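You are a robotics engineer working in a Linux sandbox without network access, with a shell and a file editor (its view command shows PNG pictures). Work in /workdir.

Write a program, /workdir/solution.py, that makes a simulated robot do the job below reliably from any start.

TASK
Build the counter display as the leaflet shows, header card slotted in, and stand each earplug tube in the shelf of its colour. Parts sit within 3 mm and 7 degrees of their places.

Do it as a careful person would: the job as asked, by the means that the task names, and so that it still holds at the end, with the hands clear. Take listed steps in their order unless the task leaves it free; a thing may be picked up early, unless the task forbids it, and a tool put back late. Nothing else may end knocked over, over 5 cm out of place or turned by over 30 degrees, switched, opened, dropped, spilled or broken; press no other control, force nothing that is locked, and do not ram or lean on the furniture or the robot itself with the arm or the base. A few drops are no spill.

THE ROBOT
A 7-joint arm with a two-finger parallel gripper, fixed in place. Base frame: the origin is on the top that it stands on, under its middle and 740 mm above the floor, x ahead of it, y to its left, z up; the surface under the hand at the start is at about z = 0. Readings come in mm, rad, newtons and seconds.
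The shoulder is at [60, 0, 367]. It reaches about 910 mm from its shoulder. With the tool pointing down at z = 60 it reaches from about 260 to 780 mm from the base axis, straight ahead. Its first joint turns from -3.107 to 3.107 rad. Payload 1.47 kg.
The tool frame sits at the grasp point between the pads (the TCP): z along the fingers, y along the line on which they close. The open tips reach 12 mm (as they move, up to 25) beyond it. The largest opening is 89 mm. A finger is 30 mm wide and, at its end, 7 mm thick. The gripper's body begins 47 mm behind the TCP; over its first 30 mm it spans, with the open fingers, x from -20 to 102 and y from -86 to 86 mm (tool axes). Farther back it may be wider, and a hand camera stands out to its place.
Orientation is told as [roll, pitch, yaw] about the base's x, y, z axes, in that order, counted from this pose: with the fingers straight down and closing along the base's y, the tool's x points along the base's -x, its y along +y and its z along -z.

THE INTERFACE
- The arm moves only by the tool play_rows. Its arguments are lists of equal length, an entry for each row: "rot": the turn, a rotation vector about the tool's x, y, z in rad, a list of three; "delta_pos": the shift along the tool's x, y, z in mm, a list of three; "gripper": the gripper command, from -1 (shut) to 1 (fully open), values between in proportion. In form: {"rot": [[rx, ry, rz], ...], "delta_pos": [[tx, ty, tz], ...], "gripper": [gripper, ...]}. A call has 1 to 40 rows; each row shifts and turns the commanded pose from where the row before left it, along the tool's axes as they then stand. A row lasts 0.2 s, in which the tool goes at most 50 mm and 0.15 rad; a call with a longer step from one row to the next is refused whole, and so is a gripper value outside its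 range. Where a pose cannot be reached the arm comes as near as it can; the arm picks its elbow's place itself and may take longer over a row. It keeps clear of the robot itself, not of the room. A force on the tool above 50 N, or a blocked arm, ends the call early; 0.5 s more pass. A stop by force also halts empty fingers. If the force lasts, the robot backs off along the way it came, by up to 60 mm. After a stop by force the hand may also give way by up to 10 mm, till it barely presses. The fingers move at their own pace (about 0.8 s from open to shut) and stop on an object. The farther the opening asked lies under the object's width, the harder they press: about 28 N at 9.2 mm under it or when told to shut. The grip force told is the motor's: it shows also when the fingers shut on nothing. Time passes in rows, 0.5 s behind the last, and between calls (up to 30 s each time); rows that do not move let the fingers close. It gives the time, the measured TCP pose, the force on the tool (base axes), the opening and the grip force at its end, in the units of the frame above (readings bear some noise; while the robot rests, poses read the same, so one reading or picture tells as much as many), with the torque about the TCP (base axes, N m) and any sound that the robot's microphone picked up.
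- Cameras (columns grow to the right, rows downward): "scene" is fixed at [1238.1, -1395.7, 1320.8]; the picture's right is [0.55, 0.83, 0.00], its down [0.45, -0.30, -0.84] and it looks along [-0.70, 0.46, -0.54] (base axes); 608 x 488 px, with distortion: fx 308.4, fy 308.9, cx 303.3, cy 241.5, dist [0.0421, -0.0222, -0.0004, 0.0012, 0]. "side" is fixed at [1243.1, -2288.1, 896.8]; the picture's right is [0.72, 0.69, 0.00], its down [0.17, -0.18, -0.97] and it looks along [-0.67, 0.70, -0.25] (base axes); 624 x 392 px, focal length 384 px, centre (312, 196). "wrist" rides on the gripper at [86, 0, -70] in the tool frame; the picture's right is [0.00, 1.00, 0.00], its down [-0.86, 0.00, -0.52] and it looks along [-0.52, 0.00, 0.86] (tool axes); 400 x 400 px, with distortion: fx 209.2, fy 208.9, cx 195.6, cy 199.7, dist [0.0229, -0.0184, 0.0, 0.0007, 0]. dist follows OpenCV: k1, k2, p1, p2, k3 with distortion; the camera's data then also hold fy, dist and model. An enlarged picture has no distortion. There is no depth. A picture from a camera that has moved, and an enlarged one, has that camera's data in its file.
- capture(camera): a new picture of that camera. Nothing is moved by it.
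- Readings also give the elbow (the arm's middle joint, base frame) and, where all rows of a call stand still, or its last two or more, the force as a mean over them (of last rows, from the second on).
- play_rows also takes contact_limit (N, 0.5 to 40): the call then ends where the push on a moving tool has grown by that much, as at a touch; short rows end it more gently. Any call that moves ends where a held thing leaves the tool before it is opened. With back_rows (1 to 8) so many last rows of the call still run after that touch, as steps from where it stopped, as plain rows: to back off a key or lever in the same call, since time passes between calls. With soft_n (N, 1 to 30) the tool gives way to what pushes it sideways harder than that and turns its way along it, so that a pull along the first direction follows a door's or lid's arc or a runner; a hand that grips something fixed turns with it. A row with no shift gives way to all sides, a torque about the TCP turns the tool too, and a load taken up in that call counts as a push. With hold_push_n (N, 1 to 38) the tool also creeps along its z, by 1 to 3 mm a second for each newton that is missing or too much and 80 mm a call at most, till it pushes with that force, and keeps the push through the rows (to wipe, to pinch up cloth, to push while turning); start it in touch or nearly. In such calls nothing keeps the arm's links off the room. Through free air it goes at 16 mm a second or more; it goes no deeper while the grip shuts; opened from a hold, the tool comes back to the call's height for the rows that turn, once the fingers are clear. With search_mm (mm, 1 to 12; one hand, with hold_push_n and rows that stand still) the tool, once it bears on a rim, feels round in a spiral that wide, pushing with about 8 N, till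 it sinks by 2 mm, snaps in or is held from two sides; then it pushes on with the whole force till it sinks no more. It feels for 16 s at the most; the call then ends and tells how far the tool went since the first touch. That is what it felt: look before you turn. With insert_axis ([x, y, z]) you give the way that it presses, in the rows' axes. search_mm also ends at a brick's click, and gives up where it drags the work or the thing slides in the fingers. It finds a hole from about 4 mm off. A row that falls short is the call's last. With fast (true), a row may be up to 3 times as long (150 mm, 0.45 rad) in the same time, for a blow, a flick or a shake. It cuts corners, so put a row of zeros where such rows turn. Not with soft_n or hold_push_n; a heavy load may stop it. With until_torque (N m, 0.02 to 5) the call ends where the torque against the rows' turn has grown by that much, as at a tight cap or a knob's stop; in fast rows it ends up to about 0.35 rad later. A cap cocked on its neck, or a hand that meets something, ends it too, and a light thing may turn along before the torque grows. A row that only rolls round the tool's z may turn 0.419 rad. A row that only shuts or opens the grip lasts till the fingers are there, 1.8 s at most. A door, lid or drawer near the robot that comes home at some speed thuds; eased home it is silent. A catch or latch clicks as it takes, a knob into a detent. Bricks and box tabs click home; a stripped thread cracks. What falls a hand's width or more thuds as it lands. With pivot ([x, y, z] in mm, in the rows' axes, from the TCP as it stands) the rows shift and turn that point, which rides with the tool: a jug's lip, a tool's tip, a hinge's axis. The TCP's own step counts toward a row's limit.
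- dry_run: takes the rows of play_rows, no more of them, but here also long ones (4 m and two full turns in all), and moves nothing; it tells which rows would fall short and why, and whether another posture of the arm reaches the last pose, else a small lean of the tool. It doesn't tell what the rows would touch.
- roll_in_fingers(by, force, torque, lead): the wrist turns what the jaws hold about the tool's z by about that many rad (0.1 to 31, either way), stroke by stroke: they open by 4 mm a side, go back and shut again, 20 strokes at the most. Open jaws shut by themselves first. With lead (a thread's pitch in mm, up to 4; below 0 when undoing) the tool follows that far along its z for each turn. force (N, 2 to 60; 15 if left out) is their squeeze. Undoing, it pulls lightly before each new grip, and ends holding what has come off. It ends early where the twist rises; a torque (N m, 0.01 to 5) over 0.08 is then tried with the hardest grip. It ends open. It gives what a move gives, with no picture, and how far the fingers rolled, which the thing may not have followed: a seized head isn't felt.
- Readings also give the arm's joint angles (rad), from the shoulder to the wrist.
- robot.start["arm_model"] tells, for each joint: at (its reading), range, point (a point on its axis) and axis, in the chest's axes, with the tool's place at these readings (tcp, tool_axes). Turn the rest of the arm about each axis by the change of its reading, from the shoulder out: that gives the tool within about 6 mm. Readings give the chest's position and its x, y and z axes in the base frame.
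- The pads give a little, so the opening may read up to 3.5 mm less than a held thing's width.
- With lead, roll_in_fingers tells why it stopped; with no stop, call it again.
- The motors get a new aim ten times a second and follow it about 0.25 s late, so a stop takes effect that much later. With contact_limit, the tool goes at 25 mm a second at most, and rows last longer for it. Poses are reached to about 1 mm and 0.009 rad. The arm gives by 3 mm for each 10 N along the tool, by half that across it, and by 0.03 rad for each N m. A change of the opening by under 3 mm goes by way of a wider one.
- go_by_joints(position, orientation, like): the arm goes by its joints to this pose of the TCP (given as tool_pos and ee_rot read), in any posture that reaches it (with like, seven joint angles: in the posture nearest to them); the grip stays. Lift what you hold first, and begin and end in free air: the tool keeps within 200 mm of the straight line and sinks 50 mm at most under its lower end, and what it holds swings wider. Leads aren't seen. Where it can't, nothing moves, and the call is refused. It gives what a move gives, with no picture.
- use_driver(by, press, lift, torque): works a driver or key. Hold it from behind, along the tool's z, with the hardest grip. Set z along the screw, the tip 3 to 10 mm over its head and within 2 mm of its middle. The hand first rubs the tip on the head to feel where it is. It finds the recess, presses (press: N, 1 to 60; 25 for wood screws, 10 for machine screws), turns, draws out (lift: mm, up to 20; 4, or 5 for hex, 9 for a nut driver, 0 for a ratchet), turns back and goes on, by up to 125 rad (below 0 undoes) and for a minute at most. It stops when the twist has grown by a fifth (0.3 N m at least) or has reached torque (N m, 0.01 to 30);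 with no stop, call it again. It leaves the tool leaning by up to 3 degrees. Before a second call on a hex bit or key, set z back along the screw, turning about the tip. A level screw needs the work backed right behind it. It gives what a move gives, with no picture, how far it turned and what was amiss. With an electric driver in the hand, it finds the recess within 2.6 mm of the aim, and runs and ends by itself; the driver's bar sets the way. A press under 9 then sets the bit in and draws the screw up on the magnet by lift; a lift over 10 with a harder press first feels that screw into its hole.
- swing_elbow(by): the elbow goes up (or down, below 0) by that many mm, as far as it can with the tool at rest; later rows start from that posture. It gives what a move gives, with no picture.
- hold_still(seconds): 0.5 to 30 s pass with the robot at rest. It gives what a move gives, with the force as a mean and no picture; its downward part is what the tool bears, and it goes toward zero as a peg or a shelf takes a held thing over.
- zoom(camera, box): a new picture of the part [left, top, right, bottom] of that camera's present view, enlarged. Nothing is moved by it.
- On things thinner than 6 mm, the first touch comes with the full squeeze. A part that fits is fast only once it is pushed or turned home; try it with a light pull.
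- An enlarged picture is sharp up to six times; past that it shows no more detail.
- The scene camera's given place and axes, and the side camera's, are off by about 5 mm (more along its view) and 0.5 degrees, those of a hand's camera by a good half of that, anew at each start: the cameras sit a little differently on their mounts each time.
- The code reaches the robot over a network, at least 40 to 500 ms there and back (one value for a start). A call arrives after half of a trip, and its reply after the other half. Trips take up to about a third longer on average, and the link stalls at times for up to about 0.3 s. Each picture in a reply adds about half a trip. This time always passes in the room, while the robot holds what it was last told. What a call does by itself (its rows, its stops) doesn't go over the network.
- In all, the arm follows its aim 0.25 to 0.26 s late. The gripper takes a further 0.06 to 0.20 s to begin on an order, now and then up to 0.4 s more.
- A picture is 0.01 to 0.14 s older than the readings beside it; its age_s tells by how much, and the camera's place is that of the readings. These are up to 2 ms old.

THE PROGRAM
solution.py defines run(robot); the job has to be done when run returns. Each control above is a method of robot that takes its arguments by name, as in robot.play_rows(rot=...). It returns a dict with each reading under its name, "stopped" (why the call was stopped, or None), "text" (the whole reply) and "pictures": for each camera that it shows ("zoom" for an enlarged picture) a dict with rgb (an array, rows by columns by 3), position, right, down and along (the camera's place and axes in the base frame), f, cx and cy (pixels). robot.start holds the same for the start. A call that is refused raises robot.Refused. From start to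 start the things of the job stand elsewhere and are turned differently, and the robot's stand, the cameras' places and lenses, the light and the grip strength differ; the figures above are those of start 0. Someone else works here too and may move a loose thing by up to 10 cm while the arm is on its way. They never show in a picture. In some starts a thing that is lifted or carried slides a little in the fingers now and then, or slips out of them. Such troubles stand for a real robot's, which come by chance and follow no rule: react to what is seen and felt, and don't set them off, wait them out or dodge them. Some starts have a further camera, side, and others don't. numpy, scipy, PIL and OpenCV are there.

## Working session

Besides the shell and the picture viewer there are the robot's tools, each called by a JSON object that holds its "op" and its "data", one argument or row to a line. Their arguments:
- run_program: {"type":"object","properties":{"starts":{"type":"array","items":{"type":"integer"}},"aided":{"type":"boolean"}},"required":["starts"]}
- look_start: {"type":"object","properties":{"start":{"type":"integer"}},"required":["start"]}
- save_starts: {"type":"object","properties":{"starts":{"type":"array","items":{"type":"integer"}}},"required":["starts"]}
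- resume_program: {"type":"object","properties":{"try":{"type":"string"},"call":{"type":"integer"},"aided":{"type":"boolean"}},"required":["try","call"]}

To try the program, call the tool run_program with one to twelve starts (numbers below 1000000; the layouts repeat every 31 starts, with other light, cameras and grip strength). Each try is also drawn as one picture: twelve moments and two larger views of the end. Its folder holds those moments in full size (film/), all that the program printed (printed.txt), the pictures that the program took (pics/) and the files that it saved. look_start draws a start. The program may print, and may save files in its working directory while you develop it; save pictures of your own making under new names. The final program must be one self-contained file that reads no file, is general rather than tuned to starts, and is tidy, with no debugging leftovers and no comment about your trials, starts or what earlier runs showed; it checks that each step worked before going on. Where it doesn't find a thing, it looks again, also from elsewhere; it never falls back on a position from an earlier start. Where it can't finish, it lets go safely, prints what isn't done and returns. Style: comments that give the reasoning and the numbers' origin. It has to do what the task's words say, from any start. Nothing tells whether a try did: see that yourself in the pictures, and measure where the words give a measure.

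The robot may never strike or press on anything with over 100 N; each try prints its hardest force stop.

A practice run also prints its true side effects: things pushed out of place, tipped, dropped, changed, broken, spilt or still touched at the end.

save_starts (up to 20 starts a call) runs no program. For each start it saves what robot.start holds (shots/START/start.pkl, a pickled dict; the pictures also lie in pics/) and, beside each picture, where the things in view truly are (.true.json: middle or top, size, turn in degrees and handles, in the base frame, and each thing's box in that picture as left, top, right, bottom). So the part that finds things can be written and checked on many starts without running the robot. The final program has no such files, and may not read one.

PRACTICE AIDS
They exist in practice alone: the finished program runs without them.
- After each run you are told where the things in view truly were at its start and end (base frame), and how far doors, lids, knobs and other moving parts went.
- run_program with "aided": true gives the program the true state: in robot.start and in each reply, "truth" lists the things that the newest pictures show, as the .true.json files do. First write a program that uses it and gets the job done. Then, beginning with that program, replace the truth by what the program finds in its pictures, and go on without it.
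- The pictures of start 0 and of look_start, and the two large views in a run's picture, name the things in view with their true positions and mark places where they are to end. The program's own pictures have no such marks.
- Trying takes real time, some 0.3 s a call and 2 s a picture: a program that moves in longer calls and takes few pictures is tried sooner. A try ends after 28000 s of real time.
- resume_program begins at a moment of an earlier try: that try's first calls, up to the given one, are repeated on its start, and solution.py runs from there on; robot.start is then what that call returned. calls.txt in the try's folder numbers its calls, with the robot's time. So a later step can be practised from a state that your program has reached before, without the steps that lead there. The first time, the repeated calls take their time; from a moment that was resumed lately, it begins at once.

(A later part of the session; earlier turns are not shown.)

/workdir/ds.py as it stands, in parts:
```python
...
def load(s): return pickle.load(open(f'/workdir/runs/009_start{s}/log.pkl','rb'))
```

{"op": "run_program", "data": {
  "starts": [293,297,298,299,305,306],
  "aided": false
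}}

```text
start 293: the program ran to its end; ended at 1404 s after 724 calls; force stops 0; side effects: none; picture: runs/031_start293/film.png
truly, at the start (base frame, mm): stepped side middle [247.0, 148.0, 76.0], turned -45.0 degrees; stepped side middle [304.0, 92.0, 76.0], turned -45.0 degrees; display shelf middle [605.0, -166.0, 19.0], turned -45.0 degrees; earplug tube middle [576.0, -211.0, 38.0], turned -146.0 degrees; earplug tube middle [386.0, 103.0, 38.0], turned -50.0 degrees; earplug tube middle [463.0, 167.0, 22.0], turned 141.0 degrees; display shelf middle [671.0, -138.0, 19.0], turned -49.0 degrees; earplug tube middle [616.0, -374.0, 27.0], turned 98.0 degrees; earplug tube middle [232.0, -122.0, 27.0], turned 98.0 degrees; display shelf middle [517.0, -374.0, 8.0], turned 133.0 degrees; earplug tube middle [677.0, -300.0, 9.0], turned -145.0 degrees; earplug tube middle [570.0, -358.0, 38.0], turned 178.0 degrees; header card middle [355.0, 199.0, 51.0], turned -45.0 degrees; display plinth middle [424.0, -28.0, 19.0], turned -45.0 degrees; display board middle [424.0, -28.0, 12.0], turned -45.0 degrees; display leaflet middle [615.0, 162.0, 133.0], turned -45.0 degrees
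truly, at the end (base frame, mm): stepped side middle [372.0, 26.0, 81.0], turned -45.0 degrees; stepped side middle [478.0, -80.0, 81.0], turned -45.0 degrees; display shelf middle [392.0, -60.0, 47.0], turned 135.0 degrees; earplug tube middle [392.0, -61.0, 70.0], turned -165.0 degrees; earplug tube middle [364.0, -33.0, 70.0], turned 38.0 degrees; earplug tube middle [420.0, -90.0, 70.0], turned 161.0 degrees; display shelf middle [419.0, -33.0, 72.0], turned 135.0 degrees; earplug tube middle [391.0, -5.0, 95.0], turned 87.0 degrees; earplug tube middle [447.0, -61.0, 95.0], turned 147.0 degrees; earplug tube middle [420.0, -33.0, 95.0], turned -146.0 degrees; display shelf middle [447.0, -6.0, 97.0], turned 135.0 degrees; earplug tube middle [447.0, -6.0, 120.0], turned 48.0 degrees; earplug tube middle [419.0, 23.0, 120.0], turned 101.0 degrees; earplug tube middle [475.0, -35.0, 120.0], turned 30.0 degrees; header card middle [465.0, 13.0, 134.0], turned -45.0 degrees; display plinth middle [424.0, -27.0, 19.0], turned -45.0 degrees
Trying again: the arm fell short of a pose.
The display is built and filled.

start 297: the program ran to its end; ended at 988 s after 568 calls; force stops 0; side effects: none; picture: runs/031_start297/film.png
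truly, at the start (base frame, mm): stepped side middle [70.0, 280.0, 76.0], turned 0.0 degrees; stepped side middle [150.0, 280.0, 76.0], turned 0.0 degrees; display shelf middle [545.0, 310.0, 19.0], turned 0.0 degrees; earplug tube middle [687.0, 284.0, 27.0], turned -30.0 degrees; display shelf middle [450.0, 406.0, 19.0], turned -4.0 degrees; earplug tube middle [546.0, 112.0, 9.0], turned -26.0 degrees; earplug tube middle [682.0, 185.0, 27.0], turned -72.0 degrees; display shelf middle [545.0, 240.0, 19.0], turned 0.0 degrees; earplug tube middle [580.0, 64.0, 9.0], turned -163.0 degrees; earplug tube middle [709.0, 139.0, 27.0], turned -140.0 degrees; header card middle [110.0, 392.0, 51.0], turned 0.0 degrees; display plinth middle [320.0, 280.0, 19.0], turned 0.0 degrees; display board middle [320.0, 280.0, 12.0], turned 0.0 degrees
truly, at the end (base frame, mm): stepped side middle [245.0, 281.0, 81.0], turned 0.0 degrees; stepped side middle [395.0, 281.0, 81.0], turned 0.0 degrees; display shelf middle [321.0, 234.0, 47.0], turned 0.0 degrees; earplug tube middle [321.0, 234.0, 70.0], turned -71.0 degrees; earplug tube middle [361.0, 234.0, 70.0], turned 124.0 degrees; earplug tube middle [281.0, 233.0, 70.0], turned 50.0 degrees; display shelf middle [321.0, 273.0, 72.0], turned 0.0 degrees; earplug tube middle [281.0, 273.0, 95.0], turned -176.0 degrees; earplug tube middle [361.0, 274.0, 95.0], turned -177.0 degrees; earplug tube middle [322.0, 273.0, 95.0], turned -17.0 degrees; display shelf middle [321.0, 311.0, 97.0], turned 0.0 degrees; earplug tube middle [361.0, 311.0, 120.0], turned -4.0 degrees; earplug tube middle [282.0, 311.0, 120.0], turned 142.0 degrees; earplug tube middle [321.0, 310.0, 120.0], turned 145.0 degrees; header card middle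 [320.0, 337.0, 134.0], turned 0.0 degrees; display plinth middle [320.0, 280.0, 19.0], turned 0.0 degrees
The display is built and filled.

start 298: the program ran to its end; ended at 853 s after 516 calls; force stops 0; side effects: none; picture: runs/031_start298/film.png
truly, at the start (base frame, mm): stepped side middle [280.0, 130.0, 76.0], turned -90.0 degrees; stepped side middle [280.0, 50.0, 76.0], turned -90.0 degrees; display shelf middle [310.0, -345.0, 19.0], turned -90.0 degrees; earplug tube middle [207.0, -501.0, 27.0], turned -140.0 degrees; earplug tube middle [273.0, 193.0, 38.0], turned 0.0 degrees; display shelf middle [361.0, -405.0, 19.0], turned -93.0 degrees; earplug tube middle [419.0, -410.0, 38.0], turned 44.0 degrees; earplug tube middle [442.0, -357.0, 27.0], turned 78.0 degrees; display shelf middle [110.0, -473.0, 8.0], turned 99.0 degrees; earplug tube middle [170.0, -377.0, 38.0], turned -90.0 degrees; earplug tube middle [220.0, 185.0, 38.0], turned -8.0 degrees; earplug tube middle [392.0, -123.0, 38.0], turned 167.0 degrees; header card middle [392.0, 90.0, 51.0], turned -90.0 degrees; display plinth middle [280.0, -120.0, 19.0], turned -90.0 degrees
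truly, at the end (base frame, mm): stepped side middle [281.0, -45.0, 81.0], turned -90.0 degrees; stepped side middle [281.0, -195.0, 81.0], turned -90.0 degrees; display shelf middle [235.0, -120.0, 47.0], turned 90.0 degrees; earplug tube middle [235.0, -119.0, 70.0], turned -167.0 degrees; earplug tube middle [235.0, -80.0, 70.0], turned 171.0 degrees; earplug tube middle [235.0, -160.0, 70.0], turned -131.0 degrees; display shelf middle [274.0, -120.0, 72.0], turned 90.0 degrees; earplug tube middle [273.0, -80.0, 95.0], turned 0.0 degrees; earplug tube middle [274.0, -120.0, 95.0], turned 74.0 degrees; earplug tube middle [274.0, -160.0, 95.0], turned 83.0 degrees; display shelf middle [312.0, -121.0, 97.0], turned 90.0 degrees; earplug tube middle [312.0, -162.0, 120.0], turned -87.0 degrees; earplug tube middle [312.0, -121.0, 120.0], turned 39.0 degrees; earplug tube middle [312.0, -82.0, 120.0], turned -157.0 degrees; header card middle [338.0, -119.0, 134.0], turned -90.0 degrees; display plinth middle [281.0, -120.0, 19.0], turned -90.0 degrees
The display is built and filled.

start 299: the program ran to its end; ended at 1297 s after 646 calls; force stops 0; side effects: none; picture: runs/031_start299/film.png
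truly, at the start (base frame, mm): display shelf middle [310.0, -345.0, 19.0], turned -90.0 degrees; earplug tube middle [404.0, -270.0, 38.0], turned 138.0 degrees; earplug tube middle [391.0, -121.0, 38.0], turned -149.0 degrees; display shelf middle [225.0, -473.0, 14.0], turned -177.0 degrees; earplug tube middle [409.0, -425.0, 38.0], turned 50.0 degrees; display shelf middle [240.0, -345.0, 19.0], turned -90.0 degrees; earplug tube middle [453.0, -400.0, 27.0], turned -165.0 degrees; earplug tube middle [417.0, -335.0, 38.0], turned -33.0 degrees; header card middle [392.0, 90.0, 51.0], turned -90.0 degrees; display leaflet middle [555.0, -126.0, 133.0], turned -90.0 degrees; display plinth middle [280.0, -120.0, 19.0], turned -90.0 degrees; display board middle [280.0, -120.0, 12.0], turned -90.0 degrees; folded pyjama top middle [399.0, -686.0, 43.0], turned 60.0 degrees; folded pyjama top middle [393.0, -689.0, 21.0], turned 59.0 degrees
truly, at the end (base frame, mm): stepped side middle [281.0, -45.0, 81.0], turned -90.0 degrees; stepped side middle [281.0, -195.0, 81.0], turned -90.0 degrees; display shelf middle [235.0, -120.0, 47.0], turned -90.0 degrees; earplug tube middle [236.0, -161.0, 70.0], turned 49.0 degrees; earplug tube middle [235.0, -121.0, 70.0], turned -152.0 degrees; earplug tube middle [235.0, -81.0, 70.0], turned 81.0 degrees; display shelf middle [273.0, -121.0, 72.0], turned 90.0 degrees; earplug tube middle [272.0, -121.0, 95.0], turned 56.0 degrees; earplug tube middle [274.0, -161.0, 95.0], turned -57.0 degrees; earplug tube middle [274.0, -81.0, 95.0], turned -126.0 degrees; display shelf middle [311.0, -120.0, 97.0], turned 90.0 degrees; earplug tube middle [312.0, -161.0, 120.0], turned 13.0 degrees; earplug tube middle [312.0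, -121.0, 120.0], turned 179.0 degrees; earplug tube middle [311.0, -80.0, 120.0], turned -23.0 degrees; header card middle [338.0, -120.0, 134.0], turned -90.0 degrees; display plinth middle [280.0, -120.0, 19.0], turned -90.0 degrees
Trying again: the green shelf is no longer where it was seen.
The display is built and filled.

start 305: the program ran to its end; ended at 1143 s after 621 calls; force stops 0; side effects: none; picture: runs/031_start305/film.png
truly, at the start (base frame, mm): stepped side middle [247.0, 148.0, 76.0], turned -45.0 degrees; stepped side middle [304.0, 92.0, 76.0], turned -45.0 degrees; display shelf middle [605.0, -166.0, 19.0], turned -45.0 degrees; earplug tube middle [457.0, -332.0, 27.0], turned 75.0 degrees; earplug tube middle [286.0, 16.0, 38.0], turned -69.0 degrees; display shelf middle [744.0, -116.0, 16.0], turned 19.0 degrees; earplug tube middle [257.0, -158.0, 27.0], turned -29.0 degrees; earplug tube middle [704.0, -268.0, 9.0], turned -136.0 degrees; earplug tube middle [536.0, -358.0, 27.0], turned -62.0 degrees; display shelf middle [555.0, -216.0, 19.0], turned -45.0 degrees; earplug tube middle [648.0, -362.0, 27.0], turned 83.0 degrees; earplug tube middle [264.0, -101.0, 27.0], turned -136.0 degrees; earplug tube middle [628.0, -320.0, 27.0], turned 4.0 degrees; header card middle [355.0, 199.0, 51.0], turned -45.0 degrees; display leaflet middle [610.0, 166.0, 133.0], turned -45.0 degrees; display plinth middle [424.0, -28.0, 19.0], turned -45.0 degrees
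truly, at the end (base frame, mm): stepped side middle [372.0, 25.0, 81.0], turned -45.0 degrees; stepped side middle [478.0, -81.0, 81.0], turned -45.0 degrees; display shelf middle [392.0, -61.0, 47.0], turned 135.0 degrees; earplug tube middle [364.0, -33.0, 70.0], turned -170.0 degrees; earplug tube middle [392.0, -60.0, 70.0], turned 34.0 degrees; earplug tube middle [421.0, -90.0, 70.0], turned 169.0 degrees; display shelf middle [420.0, -34.0, 72.0], turned -45.0 degrees; earplug tube middle [421.0, -35.0, 95.0], turned -97.0 degrees; earplug tube middle [449.0, -63.0, 95.0], turned 27.0 degrees; earplug tube middle [392.0, -6.0, 95.0], turned 108.0 degrees; display shelf middle [446.0, -7.0, 97.0], turned -45.0 degrees; earplug tube middle [447.0, -8.0, 120.0], turned 36.0 degrees; earplug tube middle [418.0, 21.0, 120.0], turned 84.0 degrees; earplug tube middle [474.0, -36.0, 120.0], turned -65.0 degrees; header card middle [466.0, 12.0, 134.0], turned -45.0 degrees; display plinth middle [425.0, -28.0, 19.0], turned -45.0 degrees
Trying again: it slipped out of the fingers.
The display is built and filled.

start 306: the program ran to its end; ended at 1013 s after 640 calls; force stops 0; side effects: none; picture: runs/031_start306/film.png
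truly, at the start (base frame, mm): stepped side middle [270.0, 130.0, 76.0], turned 0.0 degrees; stepped side middle [350.0, 130.0, 76.0], turned 0.0 degrees; display shelf middle [745.0, 160.0, 19.0], turned 0.0 degrees; earplug tube middle [861.0, -32.0, 27.0], turned -10.0 degrees; earplug tube middle [484.0, 236.0, 38.0], turned 17.0 degrees; display shelf middle [745.0, 230.0, 19.0], turned 0.0 degrees; earplug tube middle [284.0, 20.0, 38.0], turned 0.0 degrees; earplug tube middle [448.0, 23.0, 38.0], turned 157.0 degrees; display shelf middle [745.0, 90.0, 19.0], turned 0.0 degrees; earplug tube middle [635.0, 295.0, 24.0], turned 84.0 degrees; earplug tube middle [457.0, -69.0, 27.0], turned -7.0 degrees; earplug tube middle [595.0, 261.0, 38.0], turned 28.0 degrees; header card middle [310.0, 242.0, 51.0], turned 0.0 degrees; display plinth middle [520.0, 130.0, 19.0], turned 0.0 degrees; display board middle [520.0, 130.0, 12.0], turned 0.0 degrees; display leaflet middle [515.0, 402.0, 133.0], turned -2.0 degrees
truly, at the end (base frame, mm): stepped side middle [445.0, 130.0, 81.0], turned 0.0 degrees; stepped side middle [595.0, 130.0, 81.0], turned 0.0 degrees; display shelf middle [521.0, 84.0, 47.0], turned 0.0 degrees; earplug tube middle [562.0, 83.0, 70.0], turned 81.0 degrees; earplug tube middle [481.0, 85.0, 70.0], turned -138.0 degrees; earplug tube middle [521.0, 85.0, 70.0], turned -155.0 degrees; display shelf middle [520.0, 123.0, 72.0], turned 0.0 degrees; earplug tube middle [520.0, 123.0, 95.0], turned 132.0 degrees; earplug tube middle [560.0, 123.0, 95.0], turned 116.0 degrees; earplug tube middle [481.0, 123.0, 95.0], turned -132.0 degrees; display shelf middle [521.0, 160.0, 97.0], turned 0.0 degrees; earplug tube middle [561.0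, 159.0, 120.0], turned 99.0 degrees; earplug tube middle [521.0, 161.0, 120.0], turned 50.0 degrees; earplug tube middle [481.0, 159.0, 120.0], turned 163.0 degrees; header card middle [520.0, 187.0, 134.0], turned 0.0 degrees; display plinth middle [520.0, 130.0, 19.0], turned 0.0 degrees
Trying again: the fingers did not get hold of the green tube.
The display is built and filled.
```

```bash
cd /workdir; ls runs/031_start293
```

```text
calls.txt
film
film.png
pics
printed.txt
solution.py
```

View /workdir/runs/031_start305/film.png

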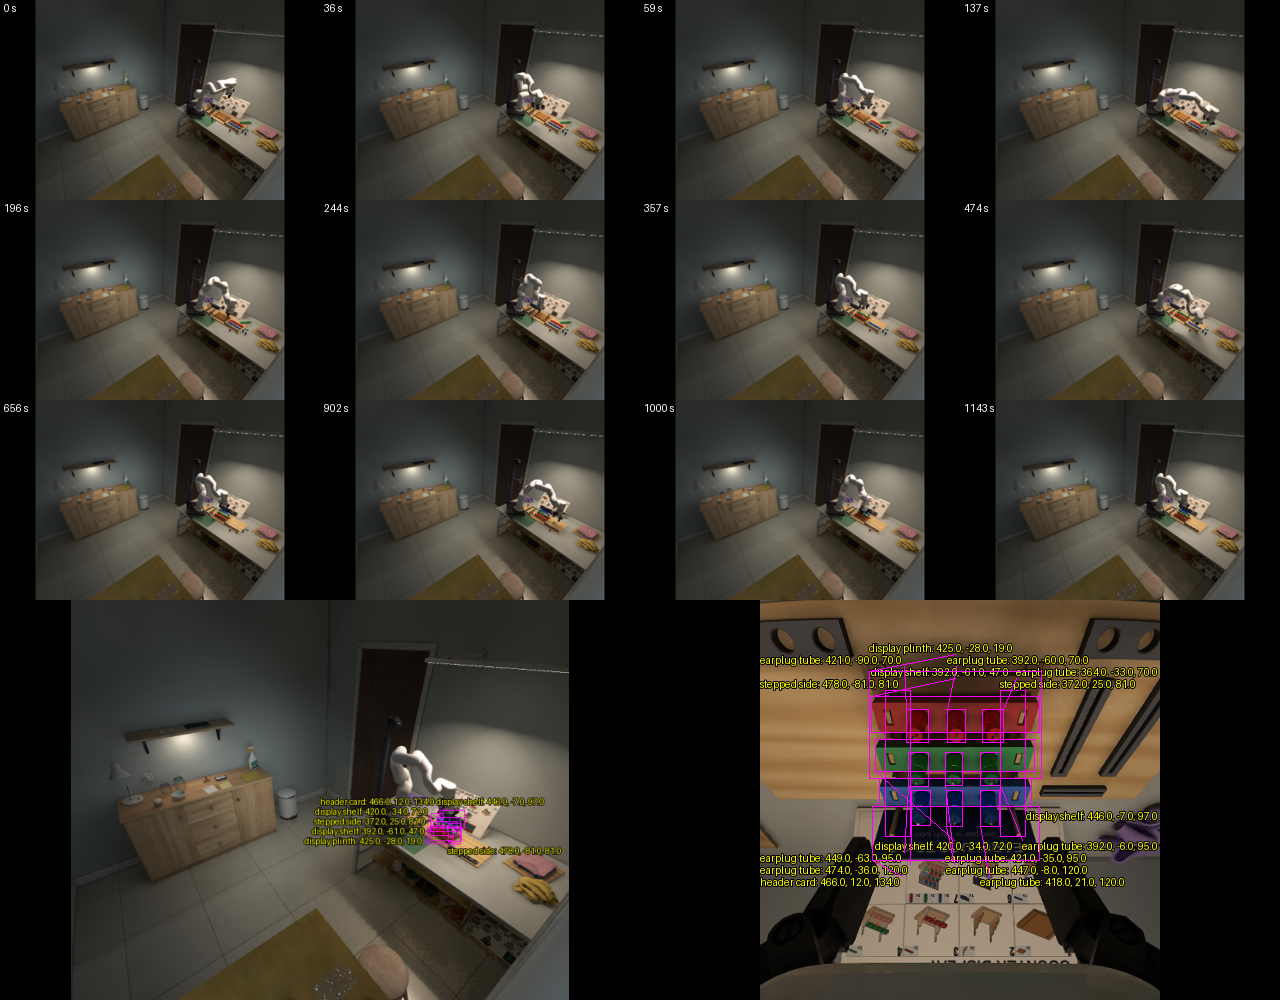

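{"op": "run_program", "data": {
  "starts": [308,311,313,316,319,322],
  "aided": false
}}

```text
start 308: the program ran to its end; ended at 986 s after 548 calls; force stops 0; side effects: none; picture: runs/032_start308/film.png
truly, at the start (base frame, mm): stepped side middle [70.0, 280.0, 76.0], turned 0.0 degrees; stepped side middle [150.0, 280.0, 76.0], turned 0.0 degrees; display shelf middle [545.0, 310.0, 19.0], turned 0.0 degrees; earplug tube middle [682.0, 196.0, 27.0], turned -4.0 degrees; display shelf middle [562.0, 401.0, 19.0], turned 9.0 degrees; earplug tube middle [185.0, 326.0, 38.0], turned 52.0 degrees; earplug tube middle [473.0, 258.0, 38.0], turned 43.0 degrees; earplug tube middle [296.0, 145.0, 38.0], turned -98.0 degrees; display shelf middle [618.0, 253.0, 19.0], turned -174.0 degrees; earplug tube middle [582.0, 129.0, 27.0], turned 145.0 degrees; earplug tube middle [272.0, 449.0, 20.0], turned -97.0 degrees; earplug tube middle [632.0, 75.0, 27.0], turned 10.0 degrees; header card middle [110.0, 392.0, 51.0], turned 0.0 degrees; display plinth middle [320.0, 280.0, 19.0], turned 0.0 degrees; display board middle [320.0, 280.0, 12.0], turned 0.0 degrees; display leaflet middle [323.0, 556.0, 133.0], turned -2.0 degrees
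truly, at the end (base frame, mm): stepped side middle [245.0, 280.0, 81.0], turned 0.0 degrees; stepped side middle [395.0, 281.0, 81.0], turned 0.0 degrees; display shelf middle [320.0, 234.0, 47.0], turned -180.0 degrees; earplug tube middle [320.0, 234.0, 70.0], turned 140.0 degrees; earplug tube middle [281.0, 234.0, 70.0], turned -118.0 degrees; earplug tube middle [360.0, 233.0, 70.0], turned -100.0 degrees; display shelf middle [320.0, 272.0, 72.0], turned -180.0 degrees; earplug tube middle [280.0, 272.0, 95.0], turned -4.0 degrees; earplug tube middle [360.0, 271.0, 95.0], turned 49.0 degrees; earplug tube middle [321.0, 271.0, 95.0], turned -120.0 degrees; display shelf middle [321.0, 311.0, 97.0], turned -180.0 degrees; earplug tube middle [321.0, 310.0, 120.0], turned -33.0 degrees; earplug tube middle [361.0, 311.0, 120.0], turned 30.0 degrees; earplug tube middle [280.0, 310.0, 120.0], turned 64.0 degrees; header card middle [320.0, 337.0, 134.0], turned 0.0 degrees; display plinth middle [320.0, 280.0, 19.0], turned 0.0 degrees
The display is built and filled.

start 311: the program ran to its end; ended at 1188 s after 630 calls; force stops 0; side effects: none; picture: runs/032_start311/film.png
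truly, at the start (base frame, mm): stepped side middle [220.0, 130.0, 76.0], turned 0.0 degrees; stepped side middle [300.0, 130.0, 76.0], turned 0.0 degrees; display shelf middle [695.0, 160.0, 19.0], turned 0.0 degrees; earplug tube middle [746.0, -67.0, 27.0], turned 117.0 degrees; earplug tube middle [183.0, 70.0, 38.0], turned 153.0 degrees; display shelf middle [745.0, 227.0, 19.0], turned -12.0 degrees; earplug tube middle [344.0, 111.0, 38.0], turned -80.0 degrees; earplug tube middle [570.0, 245.0, 38.0], turned -97.0 degrees; earplug tube middle [602.0, 233.0, 38.0], turned 1.0 degrees; display shelf middle [843.0, 16.0, 8.0], turned 97.0 degrees; earplug tube middle [625.0, 118.0, 38.0], turned 132.0 degrees; earplug tube middle [199.0, 306.0, 27.0], turned 2.0 degrees; earplug tube middle [424.0, 18.0, 38.0], turned -83.0 degrees; header card middle [260.0, 242.0, 51.0], turned 0.0 degrees; display leaflet middle [447.0, 397.0, 133.0], turned 1.0 degrees; display plinth middle [470.0, 130.0, 19.0], turned 0.0 degrees
truly, at the end (base frame, mm): stepped side middle [396.0, 130.0, 81.0], turned 0.0 degrees; stepped side middle [546.0, 131.0, 81.0], turned 0.0 degrees; display shelf middle [472.0, 85.0, 47.0], turned 0.0 degrees; earplug tube middle [473.0, 85.0, 70.0], turned 39.0 degrees; earplug tube middle [513.0, 85.0, 70.0], turned -79.0 degrees; earplug tube middle [433.0, 84.0, 70.0], turned -100.0 degrees; display shelf middle [471.0, 122.0, 72.0], turned 0.0 degrees; earplug tube middle [511.0, 122.0, 95.0], turned 4.0 degrees; earplug tube middle [431.0, 122.0, 95.0], turned -36.0 degrees; earplug tube middle [471.0, 122.0, 95.0], turned 90.0 degrees; display shelf middle [471.0, 160.0, 97.0], turned -180.0 degrees; earplug tube middle [430.0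, 159.0, 120.0], turned -71.0 degrees; earplug tube middle [471.0, 159.0, 120.0], turned -110.0 degrees; earplug tube middle [510.0, 160.0, 120.0], turned 159.0 degrees; header card middle [471.0, 187.0, 134.0], turned 0.0 degrees; display plinth middle [471.0, 130.0, 19.0], turned 0.0 degrees
Trying again: a move by the joints was refused: it found no way there; nothing moved.
Trying again: a move by the joints was refused: it found no way there; nothing moved.
Trying again: a move by the joints was refused: it found no way there; nothing moved.
The display is built and filled.

start 313: the program ran to its end; ended at 1079 s after 635 calls; force stops 0; side effects: none; picture: runs/032_start313/film.png
truly, at the start (base frame, mm): stepped side middle [220.0, 180.0, 76.0], turned 0.0 degrees; stepped side middle [300.0, 180.0, 76.0], turned 0.0 degrees; display shelf middle [854.0, 116.0, 13.0], turned -110.0 degrees; earplug tube middle [435.0, 12.0, 9.0], turned 7.0 degrees; earplug tube middle [269.0, 255.0, 38.0], turned 153.0 degrees; earplug tube middle [180.0, 109.0, 38.0], turned 56.0 degrees; display shelf middle [698.0, 243.0, 19.0], turned -23.0 degrees; earplug tube middle [258.0, 136.0, 38.0], turned 144.0 degrees; earplug tube middle [783.0, 350.0, 9.0], turned 5.0 degrees; earplug tube middle [380.0, 305.0, 38.0], turned -172.0 degrees; display shelf middle [695.0, 140.0, 19.0], turned 0.0 degrees; earplug tube middle [276.0, 70.0, 38.0], turned 25.0 degrees; earplug tube middle [432.0, 286.0, 38.0], turned 83.0 degrees; header card middle [260.0, 292.0, 51.0], turned 0.0 degrees; towel middle [14.0, 435.0, 20.0], its own corners [[35.0, 338.0, 26.0], [-39.0, 321.0, 3.0], [-36.0, 368.0, 14.0], [128.0, 462.0, 12.0]], 27% lying open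; display leaflet middle [510.0, 459.0, 133.0], turned 1.0 degrees
truly, at the end (base frame, mm): stepped side middle [395.0, 180.0, 81.0], turned 0.0 degrees; stepped side middle [545.0, 180.0, 81.0], turned 0.0 degrees; display shelf middle [471.0, 134.0, 47.0], turned -180.0 degrees; earplug tube middle [511.0, 134.0, 70.0], turned -131.0 degrees; earplug tube middle [430.0, 134.0, 70.0], turned 153.0 degrees; earplug tube middle [471.0, 134.0, 70.0], turned -38.0 degrees; display shelf middle [470.0, 173.0, 72.0], turned 0.0 degrees; earplug tube middle [431.0, 173.0, 95.0], turned -141.0 degrees; earplug tube middle [510.0, 173.0, 95.0], turned 70.0 degrees; earplug tube middle [471.0, 174.0, 95.0], turned 130.0 degrees; display shelf middle [470.0, 211.0, 97.0], turned 0.0 degrees; earplug tube middle [511.0, 210.0, 120.0], turned -91.0 degrees; earplug tube middle [471.0, 210.0, 120.0], turned -15.0 degrees; earplug tube middle [430.0, 211.0, 120.0], turned -93.0 degrees; header card middle [470.0, 238.0, 134.0], turned 0.0 degrees; display plinth middle [470.0, 180.0, 19.0], turned 0.0 degrees
Trying again: a move by the joints was refused: it found no way there; nothing moved.
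Trying again: a move by the joints was refused: it found no way there; nothing moved.
The display is built and filled.

start 316: the program ran to its end; ended at 3376 s after 1207 calls; force stops 0; side effects: none; picture: runs/032_start316/film.png
truly, at the start (base frame, mm): stepped side middle [280.0, -70.0, 76.0], turned -90.0 degrees; stepped side middle [280.0, -150.0, 76.0], turned -90.0 degrees; display shelf middle [310.0, -545.0, 19.0], turned -90.0 degrees; earplug tube middle [195.0, -199.0, 38.0], turned 138.0 degrees; display shelf middle [427.0, -332.0, 15.0], turned -90.0 degrees; earplug tube middle [236.0, -186.0, 38.0], turned -29.0 degrees; earplug tube middle [183.0, -710.0, 27.0], turned 91.0 degrees; earplug tube middle [331.0, -183.0, 38.0], turned 11.0 degrees; display shelf middle [242.0, -632.0, 19.0], turned 86.0 degrees; earplug tube middle [302.0, -674.0, 27.0], turned -110.0 degrees; earplug tube middle [262.0, -104.0, 38.0], turned 144.0 degrees; header card middle [392.0, -110.0, 51.0], turned -90.0 degrees; display plinth middle [280.0, -320.0, 19.0], turned -90.0 degrees; display board middle [280.0, -320.0, 12.0], turned -90.0 degrees; display leaflet middle [556.0, -316.0, 133.0], turned -91.0 degrees
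truly, at the end (base frame, mm): stepped side middle [267.0, -248.0, 81.0], turned -89.0 degrees; stepped side middle [268.0, -398.0, 81.0], turned -89.0 degrees; display shelf middle [222.0, -324.0, 47.0], turned -89.0 degrees; earplug tube middle [99.0, -668.0, 27.0], turned 104.0 degrees; earplug tube middle [323.0, -15.0, 38.0], turned 48.0 degrees; earplug tube middle [180.0, -203.0, 38.0], turned 139.0 degrees; display shelf middle [313.0, -508.0, 101.0], turned -150.0 degrees; earplug tube middle [221.0, -189.0, 38.0], turned -28.0 degrees; earplug tube middle [183.0, -710.0, 27.0], turned 91.0 degrees; earplug tube middle [316.0, -185.0, 38.0], turned 12.0 degrees; display shelf middle [233.0, -635.0, 19.0], turned 87.0 degrees; earplug tube middle [302.0, -674.0, 27.0], turned -110.0 degrees; earplug tube middle [246.0, -107.0, 38.0], turned 145.0 degrees; earplug tube middle [115.0, -608.0, 27.0], turned 84.0 degrees; header card middle [372.0, -112.0, 51.0], turned -89.0 degrees; display plinth middle [267.0, -323.0, 19.0], turned -89.0 degrees
Trying again: the fingers did not get hold of the green shelf.
Trying again: it slipped out of the fingers.
Stopped: it took too many attempts.
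Not in place: green shelf, blue shelf, header card, blue tube, blue tube, blue tube, green tube, green tube, green tube, red tube, red tube, red tube.

start 319: the program ran to its end; ended at 896 s after 497 calls; force stops 0; side effects: none; picture: runs/032_start319/film.png
truly, at the start (base frame, mm): stepped side middle [70.0, 280.0, 76.0], turned 0.0 degrees; stepped side middle [150.0, 280.0, 76.0], turned 0.0 degrees; display shelf middle [717.0, 172.0, 8.0], turned 114.0 degrees; earplug tube middle [494.0, 319.0, 38.0], turned 38.0 degrees; earplug tube middle [98.0, 355.0, 38.0], turned 138.0 degrees; earplug tube middle [298.0, 395.0, 38.0], turned -65.0 degrees; display shelf middle [644.0, 373.0, 19.0], turned 36.0 degrees; earplug tube middle [22.0, 337.0, 38.0], turned -91.0 degrees; earplug tube middle [516.0, 282.0, 38.0], turned 14.0 degrees; earplug tube middle [640.0, 145.0, 38.0], turned -44.0 degrees; display shelf middle [545.0, 240.0, 19.0], turned 0.0 degrees; earplug tube middle [555.0, 81.0, 27.0], turned 137.0 degrees; earplug tube middle [199.0, 259.0, 38.0], turned 44.0 degrees; earplug tube middle [601.0, 70.0, 27.0], turned -149.0 degrees; header card middle [110.0, 392.0, 51.0], turned 0.0 degrees; display leaflet middle [279.0, 536.0, 133.0], turned -1.0 degrees
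truly, at the end (base frame, mm): stepped side middle [245.0, 281.0, 81.0], turned 0.0 degrees; stepped side middle [395.0, 281.0, 81.0], turned 0.0 degrees; display shelf middle [321.0, 235.0, 47.0], turned 0.0 degrees; earplug tube middle [281.0, 235.0, 70.0], turned 61.0 degrees; earplug tube middle [322.0, 235.0, 70.0], turned 85.0 degrees; earplug tube middle [361.0, 234.0, 70.0], turned -166.0 degrees; display shelf middle [320.0, 273.0, 72.0], turned 0.0 degrees; earplug tube middle [280.0, 272.0, 95.0], turned 162.0 degrees; earplug tube middle [361.0, 272.0, 95.0], turned -21.0 degrees; earplug tube middle [320.0, 272.0, 95.0], turned -12.0 degrees; display shelf middle [321.0, 311.0, 97.0], turned 0.0 degrees; earplug tube middle [281.0, 310.0, 120.0], turned -92.0 degrees; earplug tube middle [362.0, 310.0, 120.0], turned 124.0 degrees; earplug tube middle [321.0, 310.0, 120.0], turned -177.0 degrees; header card middle [321.0, 338.0, 134.0], turned 0.0 degrees; display plinth middle [320.0, 281.0, 19.0], turned 0.0 degrees
The display is built and filled.

start 322: the program ran to its end; ended at 983 s after 560 calls; force stops 0; side effects: none; picture: runs/032_start322/film.png
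truly, at the start (base frame, mm): stepped side middle [70.0, 280.0, 76.0], turned 0.0 degrees; stepped side middle [150.0, 280.0, 76.0], turned 0.0 degrees; display shelf middle [545.0, 310.0, 19.0], turned 0.0 degrees; earplug tube middle [670.0, 261.0, 27.0], turned 83.0 degrees; display shelf middle [545.0, 380.0, 19.0], turned 0.0 degrees; earplug tube middle [233.0, 108.0, 27.0], turned -128.0 degrees; earplug tube middle [601.0, 445.0, 27.0], turned -27.0 degrees; earplug tube middle [634.0, 98.0, 27.0], turned -135.0 degrees; display shelf middle [545.0, 240.0, 19.0], turned 0.0 degrees; earplug tube middle [676.0, 143.0, 27.0], turned -77.0 degrees; earplug tube middle [562.0, 125.0, 27.0], turned -40.0 degrees; header card middle [110.0, 392.0, 51.0], turned 0.0 degrees; display plinth middle [320.0, 280.0, 19.0], turned 0.0 degrees; display board middle [320.0, 280.0, 12.0], turned 0.0 degrees
truly, at the end (base frame, mm): stepped side middle [245.0, 281.0, 81.0], turned 0.0 degrees; stepped side middle [395.0, 281.0, 81.0], turned 0.0 degrees; display shelf middle [320.0, 235.0, 47.0], turned 0.0 degrees; earplug tube middle [360.0, 234.0, 70.0], turned 50.0 degrees; earplug tube middle [281.0, 235.0, 70.0], turned -36.0 degrees; earplug tube middle [320.0, 235.0, 70.0], turned 25.0 degrees; display shelf middle [321.0, 273.0, 72.0], turned 0.0 degrees; earplug tube middle [321.0, 273.0, 95.0], turned -67.0 degrees; earplug tube middle [360.0, 272.0, 95.0], turned -150.0 degrees; earplug tube middle [281.0, 274.0, 95.0], turned -155.0 degrees; display shelf middle [320.0, 311.0, 97.0], turned 0.0 degrees; earplug tube middle [281.0, 311.0, 120.0], turned -36.0 degrees; earplug tube middle [360.0, 311.0, 120.0], turned 161.0 degrees; earplug tube middle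 [321.0, 311.0, 120.0], turned 131.0 degrees; header card middle [320.0, 338.0, 134.0], turned 0.0 degrees; display plinth middle [320.0, 281.0, 19.0], turned 0.0 degrees
Trying again: the fingers did not get hold of the wood side.
Trying again: the arm fell short of a pose.
The display is built and filled.
```

```bash
cd /workdir; cat cl.py | head -80; head -5 runs/032_start316/calls.txt | cut -c1-200; ls runs/032_start316/pics | wc -l
```

```text
# offline replay of a clean run's pictures: CL('027_start223')
from dev import *
import json
class CL(Scout):
    def __init__(s,run,nbear=(3,11,15)):
        d=f'/workdir/runs/{run}/pics/';s.d=d
        s.files=sorted(glob.glob(d+'*_zoom.json'))
        s.t=[float(l.split()[1]) for l in open(d+'../calls.txt') if 'zoom' in l]
        st=pickle.load(open('/workdir/shots/0/start.pkl','rb'));s.lens=Lens(st['pictures']['wrist'],toolof(st))
        s.surveys=0;s.held=None
        a,b,c=nbear;P=[s.pic(i) for i in range(c)];s.lens.balance(P[:a]);board=find_board(P[:a])
        s.world=w=World(KIN,board);close=P[b:c]
        w.board=w.plinth=fit(P,BOARD_SHAPES+PLINTH_SHAPES,board,SLIDING,(10,5,3,2),ROBOT_BOXES,(4,4,6,.008,.008,.008),4).pose
        s.check_plinth(close,w.hiding());hid=w.hiding(leaflet=False);lf=find_leaflet(P[:b],w.board,hid)
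        w.follow(lf,read_order(P[:b],lf,hid));s.P=P[:b]
    def look_closely(s,t): pass
    def pic(s,i,op=89):
        j=json.load(open(s.files[i]));j['rgb']=np.array(Image.open(s.files[i][:-4]+'png').convert('RGB'))
        ax=Rotation.from_matrix(np.array([j['right'],j['down'],j['along']]).T).as_matrix()
        p=Picture(j,s.lens,pose(j['position'],ax)@inv(s.lens.nominal),op);p.raw=j['rgb'];return p
    def B(s,T):
        if T is None: return None
        L=inv(s.world.board)@T;return f"{L[:3,3].round(0)} x{L[:3,0].round(2)} z{L[:3,2].round(2)}"
1 1.3 s play_rows
2 2.7 s play_rows
3 5.3 s go_by_joints
4 7.1 s go_by_joints
5 9.7 s go_by_joints
442
```

View /workdir/runs/032_start316/film.png

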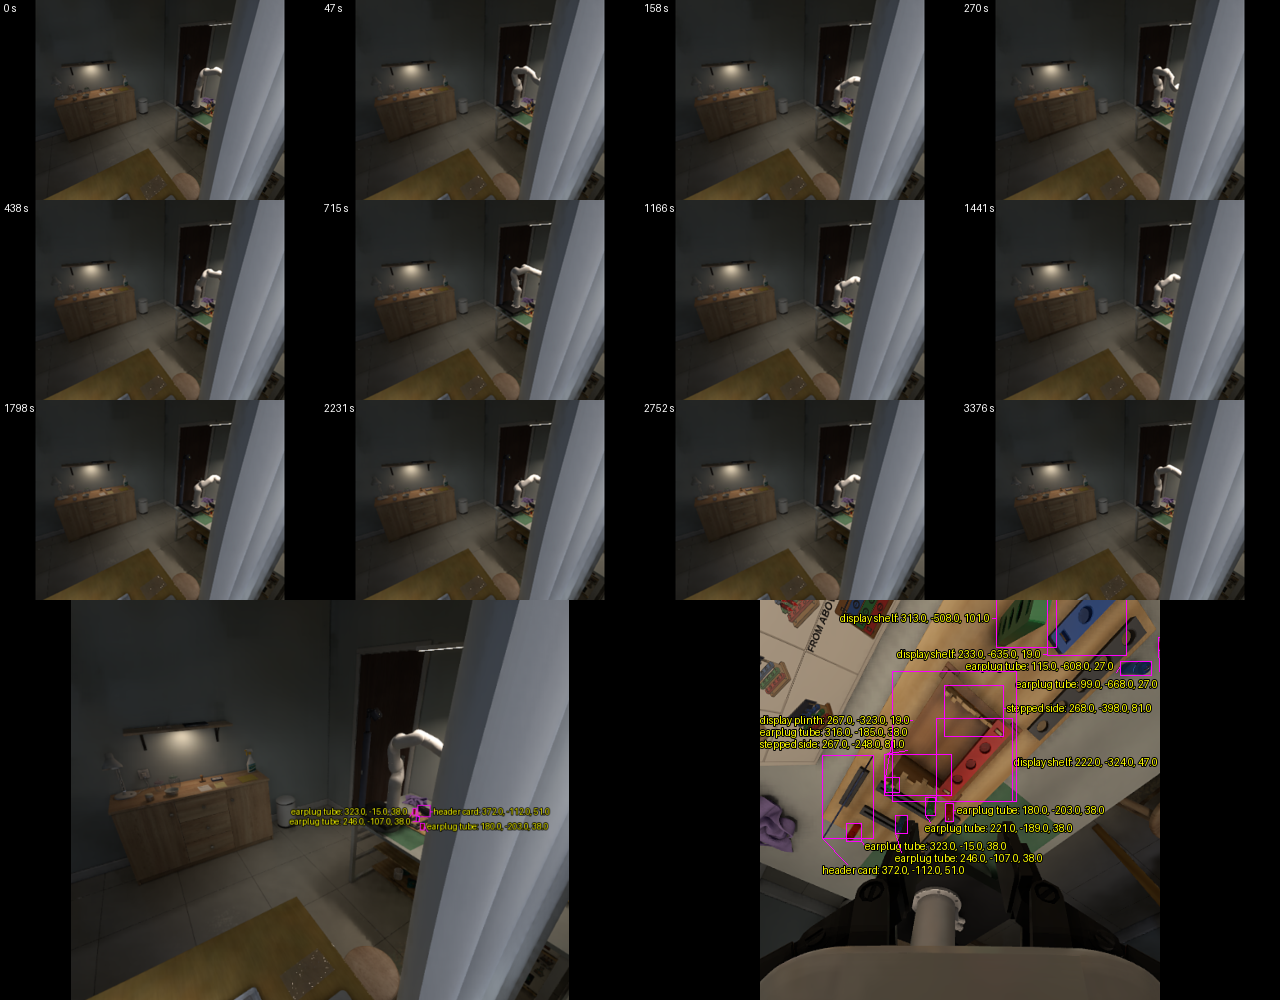

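```bash
cd /workdir && awk '$2>1050 && $2<1330 {printf "%s:%s:%s ", $1,int($2),substr($4,1,4)}' runs/032_start316/calls.txt; echo; python3 - <<'E'
import glob,json,numpy as np
from PIL import Image
d='runs/032_start316/'
fs=sorted(glob.glob(d+'pics/*_zoom.json'));t=[l.split()[:2] for l in open(d+'calls.txt') if 'zoom' in l]
print(len(fs),len(t))
for i in list(range(78,100))+[150,151,152,200,201]:
    j=json.load(open(fs[i]));print(i,t[i],np.round(j['position']),np.round(j['along'],2),round(j['f']))
ims=[Image.open(fs[i][:-4]+'png').convert('RGB').resize((400,400)) for i in (90,96,97,150,151,200)]
W=Image.new('RGB',(1200,800))
for k,im in enumerate(ims): W.paste(im,(400*(k%3),400*(k//3)))
W.save('loop316.png')
E
```

```text
454:1053:play 455:1054:play 456:1055:go_b 457:1057:play 458:1058:play 459:1058:zoom 460:1069:play 461:1070:play 462:1071:go_b 463:1072:play 464:1074:play 465:1074:zoom 466:1085:play 467:1086:play 468:1087:go_b 469:1088:play 470:1089:play 471:1090:zoom 472:1100:play 473:1101:play 474:1102:go_b 475:1103:play 476:1105:play 477:1105:zoom 478:1116:play 479:1117:play 480:1118:go_b 481:1120:play 482:1122:play 483:1122:zoom 484:1133:play 485:1134:play 486:1135:go_b 487:1136:play 488:1138:play 489:1138:zoom 490:1150:play 491:1151:play 492:1152:go_b 493:1153:play 494:1155:play 495:1155:zoom 496:1166:play 497:1167:play 498:1168:go_b 499:1170:play 500:1171:play 501:1171:zoom 502:1183:play 503:1184:play 504:1185:go_b 505:1186:play 506:1187:play 507:1188:zoom 508:1198:play 509:1199:play 510:1201:go_b 511:1202:play 512:1203:play 513:1203:zoom 514:1215:play 515:1216:play 516:1217:go_b 517:1219:play 518:1220:play 519:1220:zoom 520:1231:play 521:1233:play 522:1234:go_b 523:1235:play 524:1236:play 525:1237:zoom 526:1249:play 527:1250:play 528:1251:go_b 529:1253:play 530:1254:play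 531:1254:zoom 532:1265:play 533:1266:play 534:1268:go_b 535:1269:play 536:1270:play 537:1270:zoom 538:1282:play 539:1284:play 540:1285:go_b 541:1286:play 542:1287:play 543:1288:zoom 544:1299:play 545:1300:play 546:1301:go_b 547:1302:play 548:1303:play 549:1304:zoom 550:1316:play 551:1317:play 552:1318:go_b 553:1319:play 554:1320:play 555:1321:zoom 
219 219
78 ['383', '823.4'] [ 112. -460.  384.] [-0.06 -0.   -1.  ] 204
79 ['387', '828.4'] [ 112. -261.  384.] [-0.06  0.   -1.  ] 204
80 ['390', '831.7'] [ 351. -261.  384.] [-0.29 -0.12 -0.95] 204
81 ['393', '837.3'] [352. -61. 384.] [-0.22 -0.22 -0.95] 204
82 ['396', '862.0'] [222. -99. 384.] [-0.   -0.32 -0.95] 204
83 ['400', '868.0'] [ 447. -112.  288.] [-0.55 -0.   -0.84] 355
84 ['403', '871.4'] [338. -47. 288.] [ 0.21 -0.51 -0.84] 366
85 ['407', '878.0'] [ 339. -174.  288.] [ 0.02  0.06 -1.  ] 376
86 ['411', '883.6'] [ 499. -335.  251.] [-0.55 -0.   -0.84] 390
87 ['416', '892.4'] [ 389. -270.  252.] [ 0.21 -0.51 -0.84] 388
88 ['423', '930.4'] [ 388. -397.  252.] [ 0.21  0.51 -0.83] 413
89 ['428', '950.0'] [396. -15. 202.] [-0.66 -0.   -0.75] 837
90 ['433', '968.6'] [289.  50. 202.] [ 0.25 -0.61 -0.75] 838
91 ['438', '987.6'] [285. -77. 202.] [ 0.25  0.61 -0.76] 838
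92 ['443', '1006.1'] [ 414. -248.  164.] [ 0.06 -0.51 -0.86] 320
93 ['448', '1024.1'] [ 305. -663.  130.] [ 0.7   0.52 -0.48] 204
94 ['453', '1040.0'] [  78. -611.  385.] [-0.06  0.02 -1.  ] 204
95 ['459', '1058.6'] [ 318. -608.  384.] [-0.32  0.   -0.95] 204
96 ['465', '1074.3'] [ 317. -418.  384.] [-0.22 -0.23 -0.95] 204
97 ['471', '1090.2'] [  77. -422.  384.] [-0.06  0.03 -1.  ] 204
98 ['477', '1105.3'] [  74. -222.  384.] [-0.06  0.03 -1.  ] 204
99 ['483', '1122.9'] [ 411. -286.  384.] [-0.55  0.   -0.84] 204
150 ['789', '2030.4'] [ 472. -419.  103.] [-0.85 -0.47 -0.25] 301
151 ['795', '2048.8'] [ 453. -400.  114.] [-0.79 -0.61 -0.06] 315
152 ['801', '2065.9'] [ 473. -421.  103.] [-0.85 -0.46 -0.26] 300
200 ['1089', '2995.9'] [ 473. -420.  103.] [-0.85 -0.46 -0.25] 301
201 ['1095', '3019.2'] [ 452. -399.  114.] [-0.79 -0.61 -0.06] 317
```

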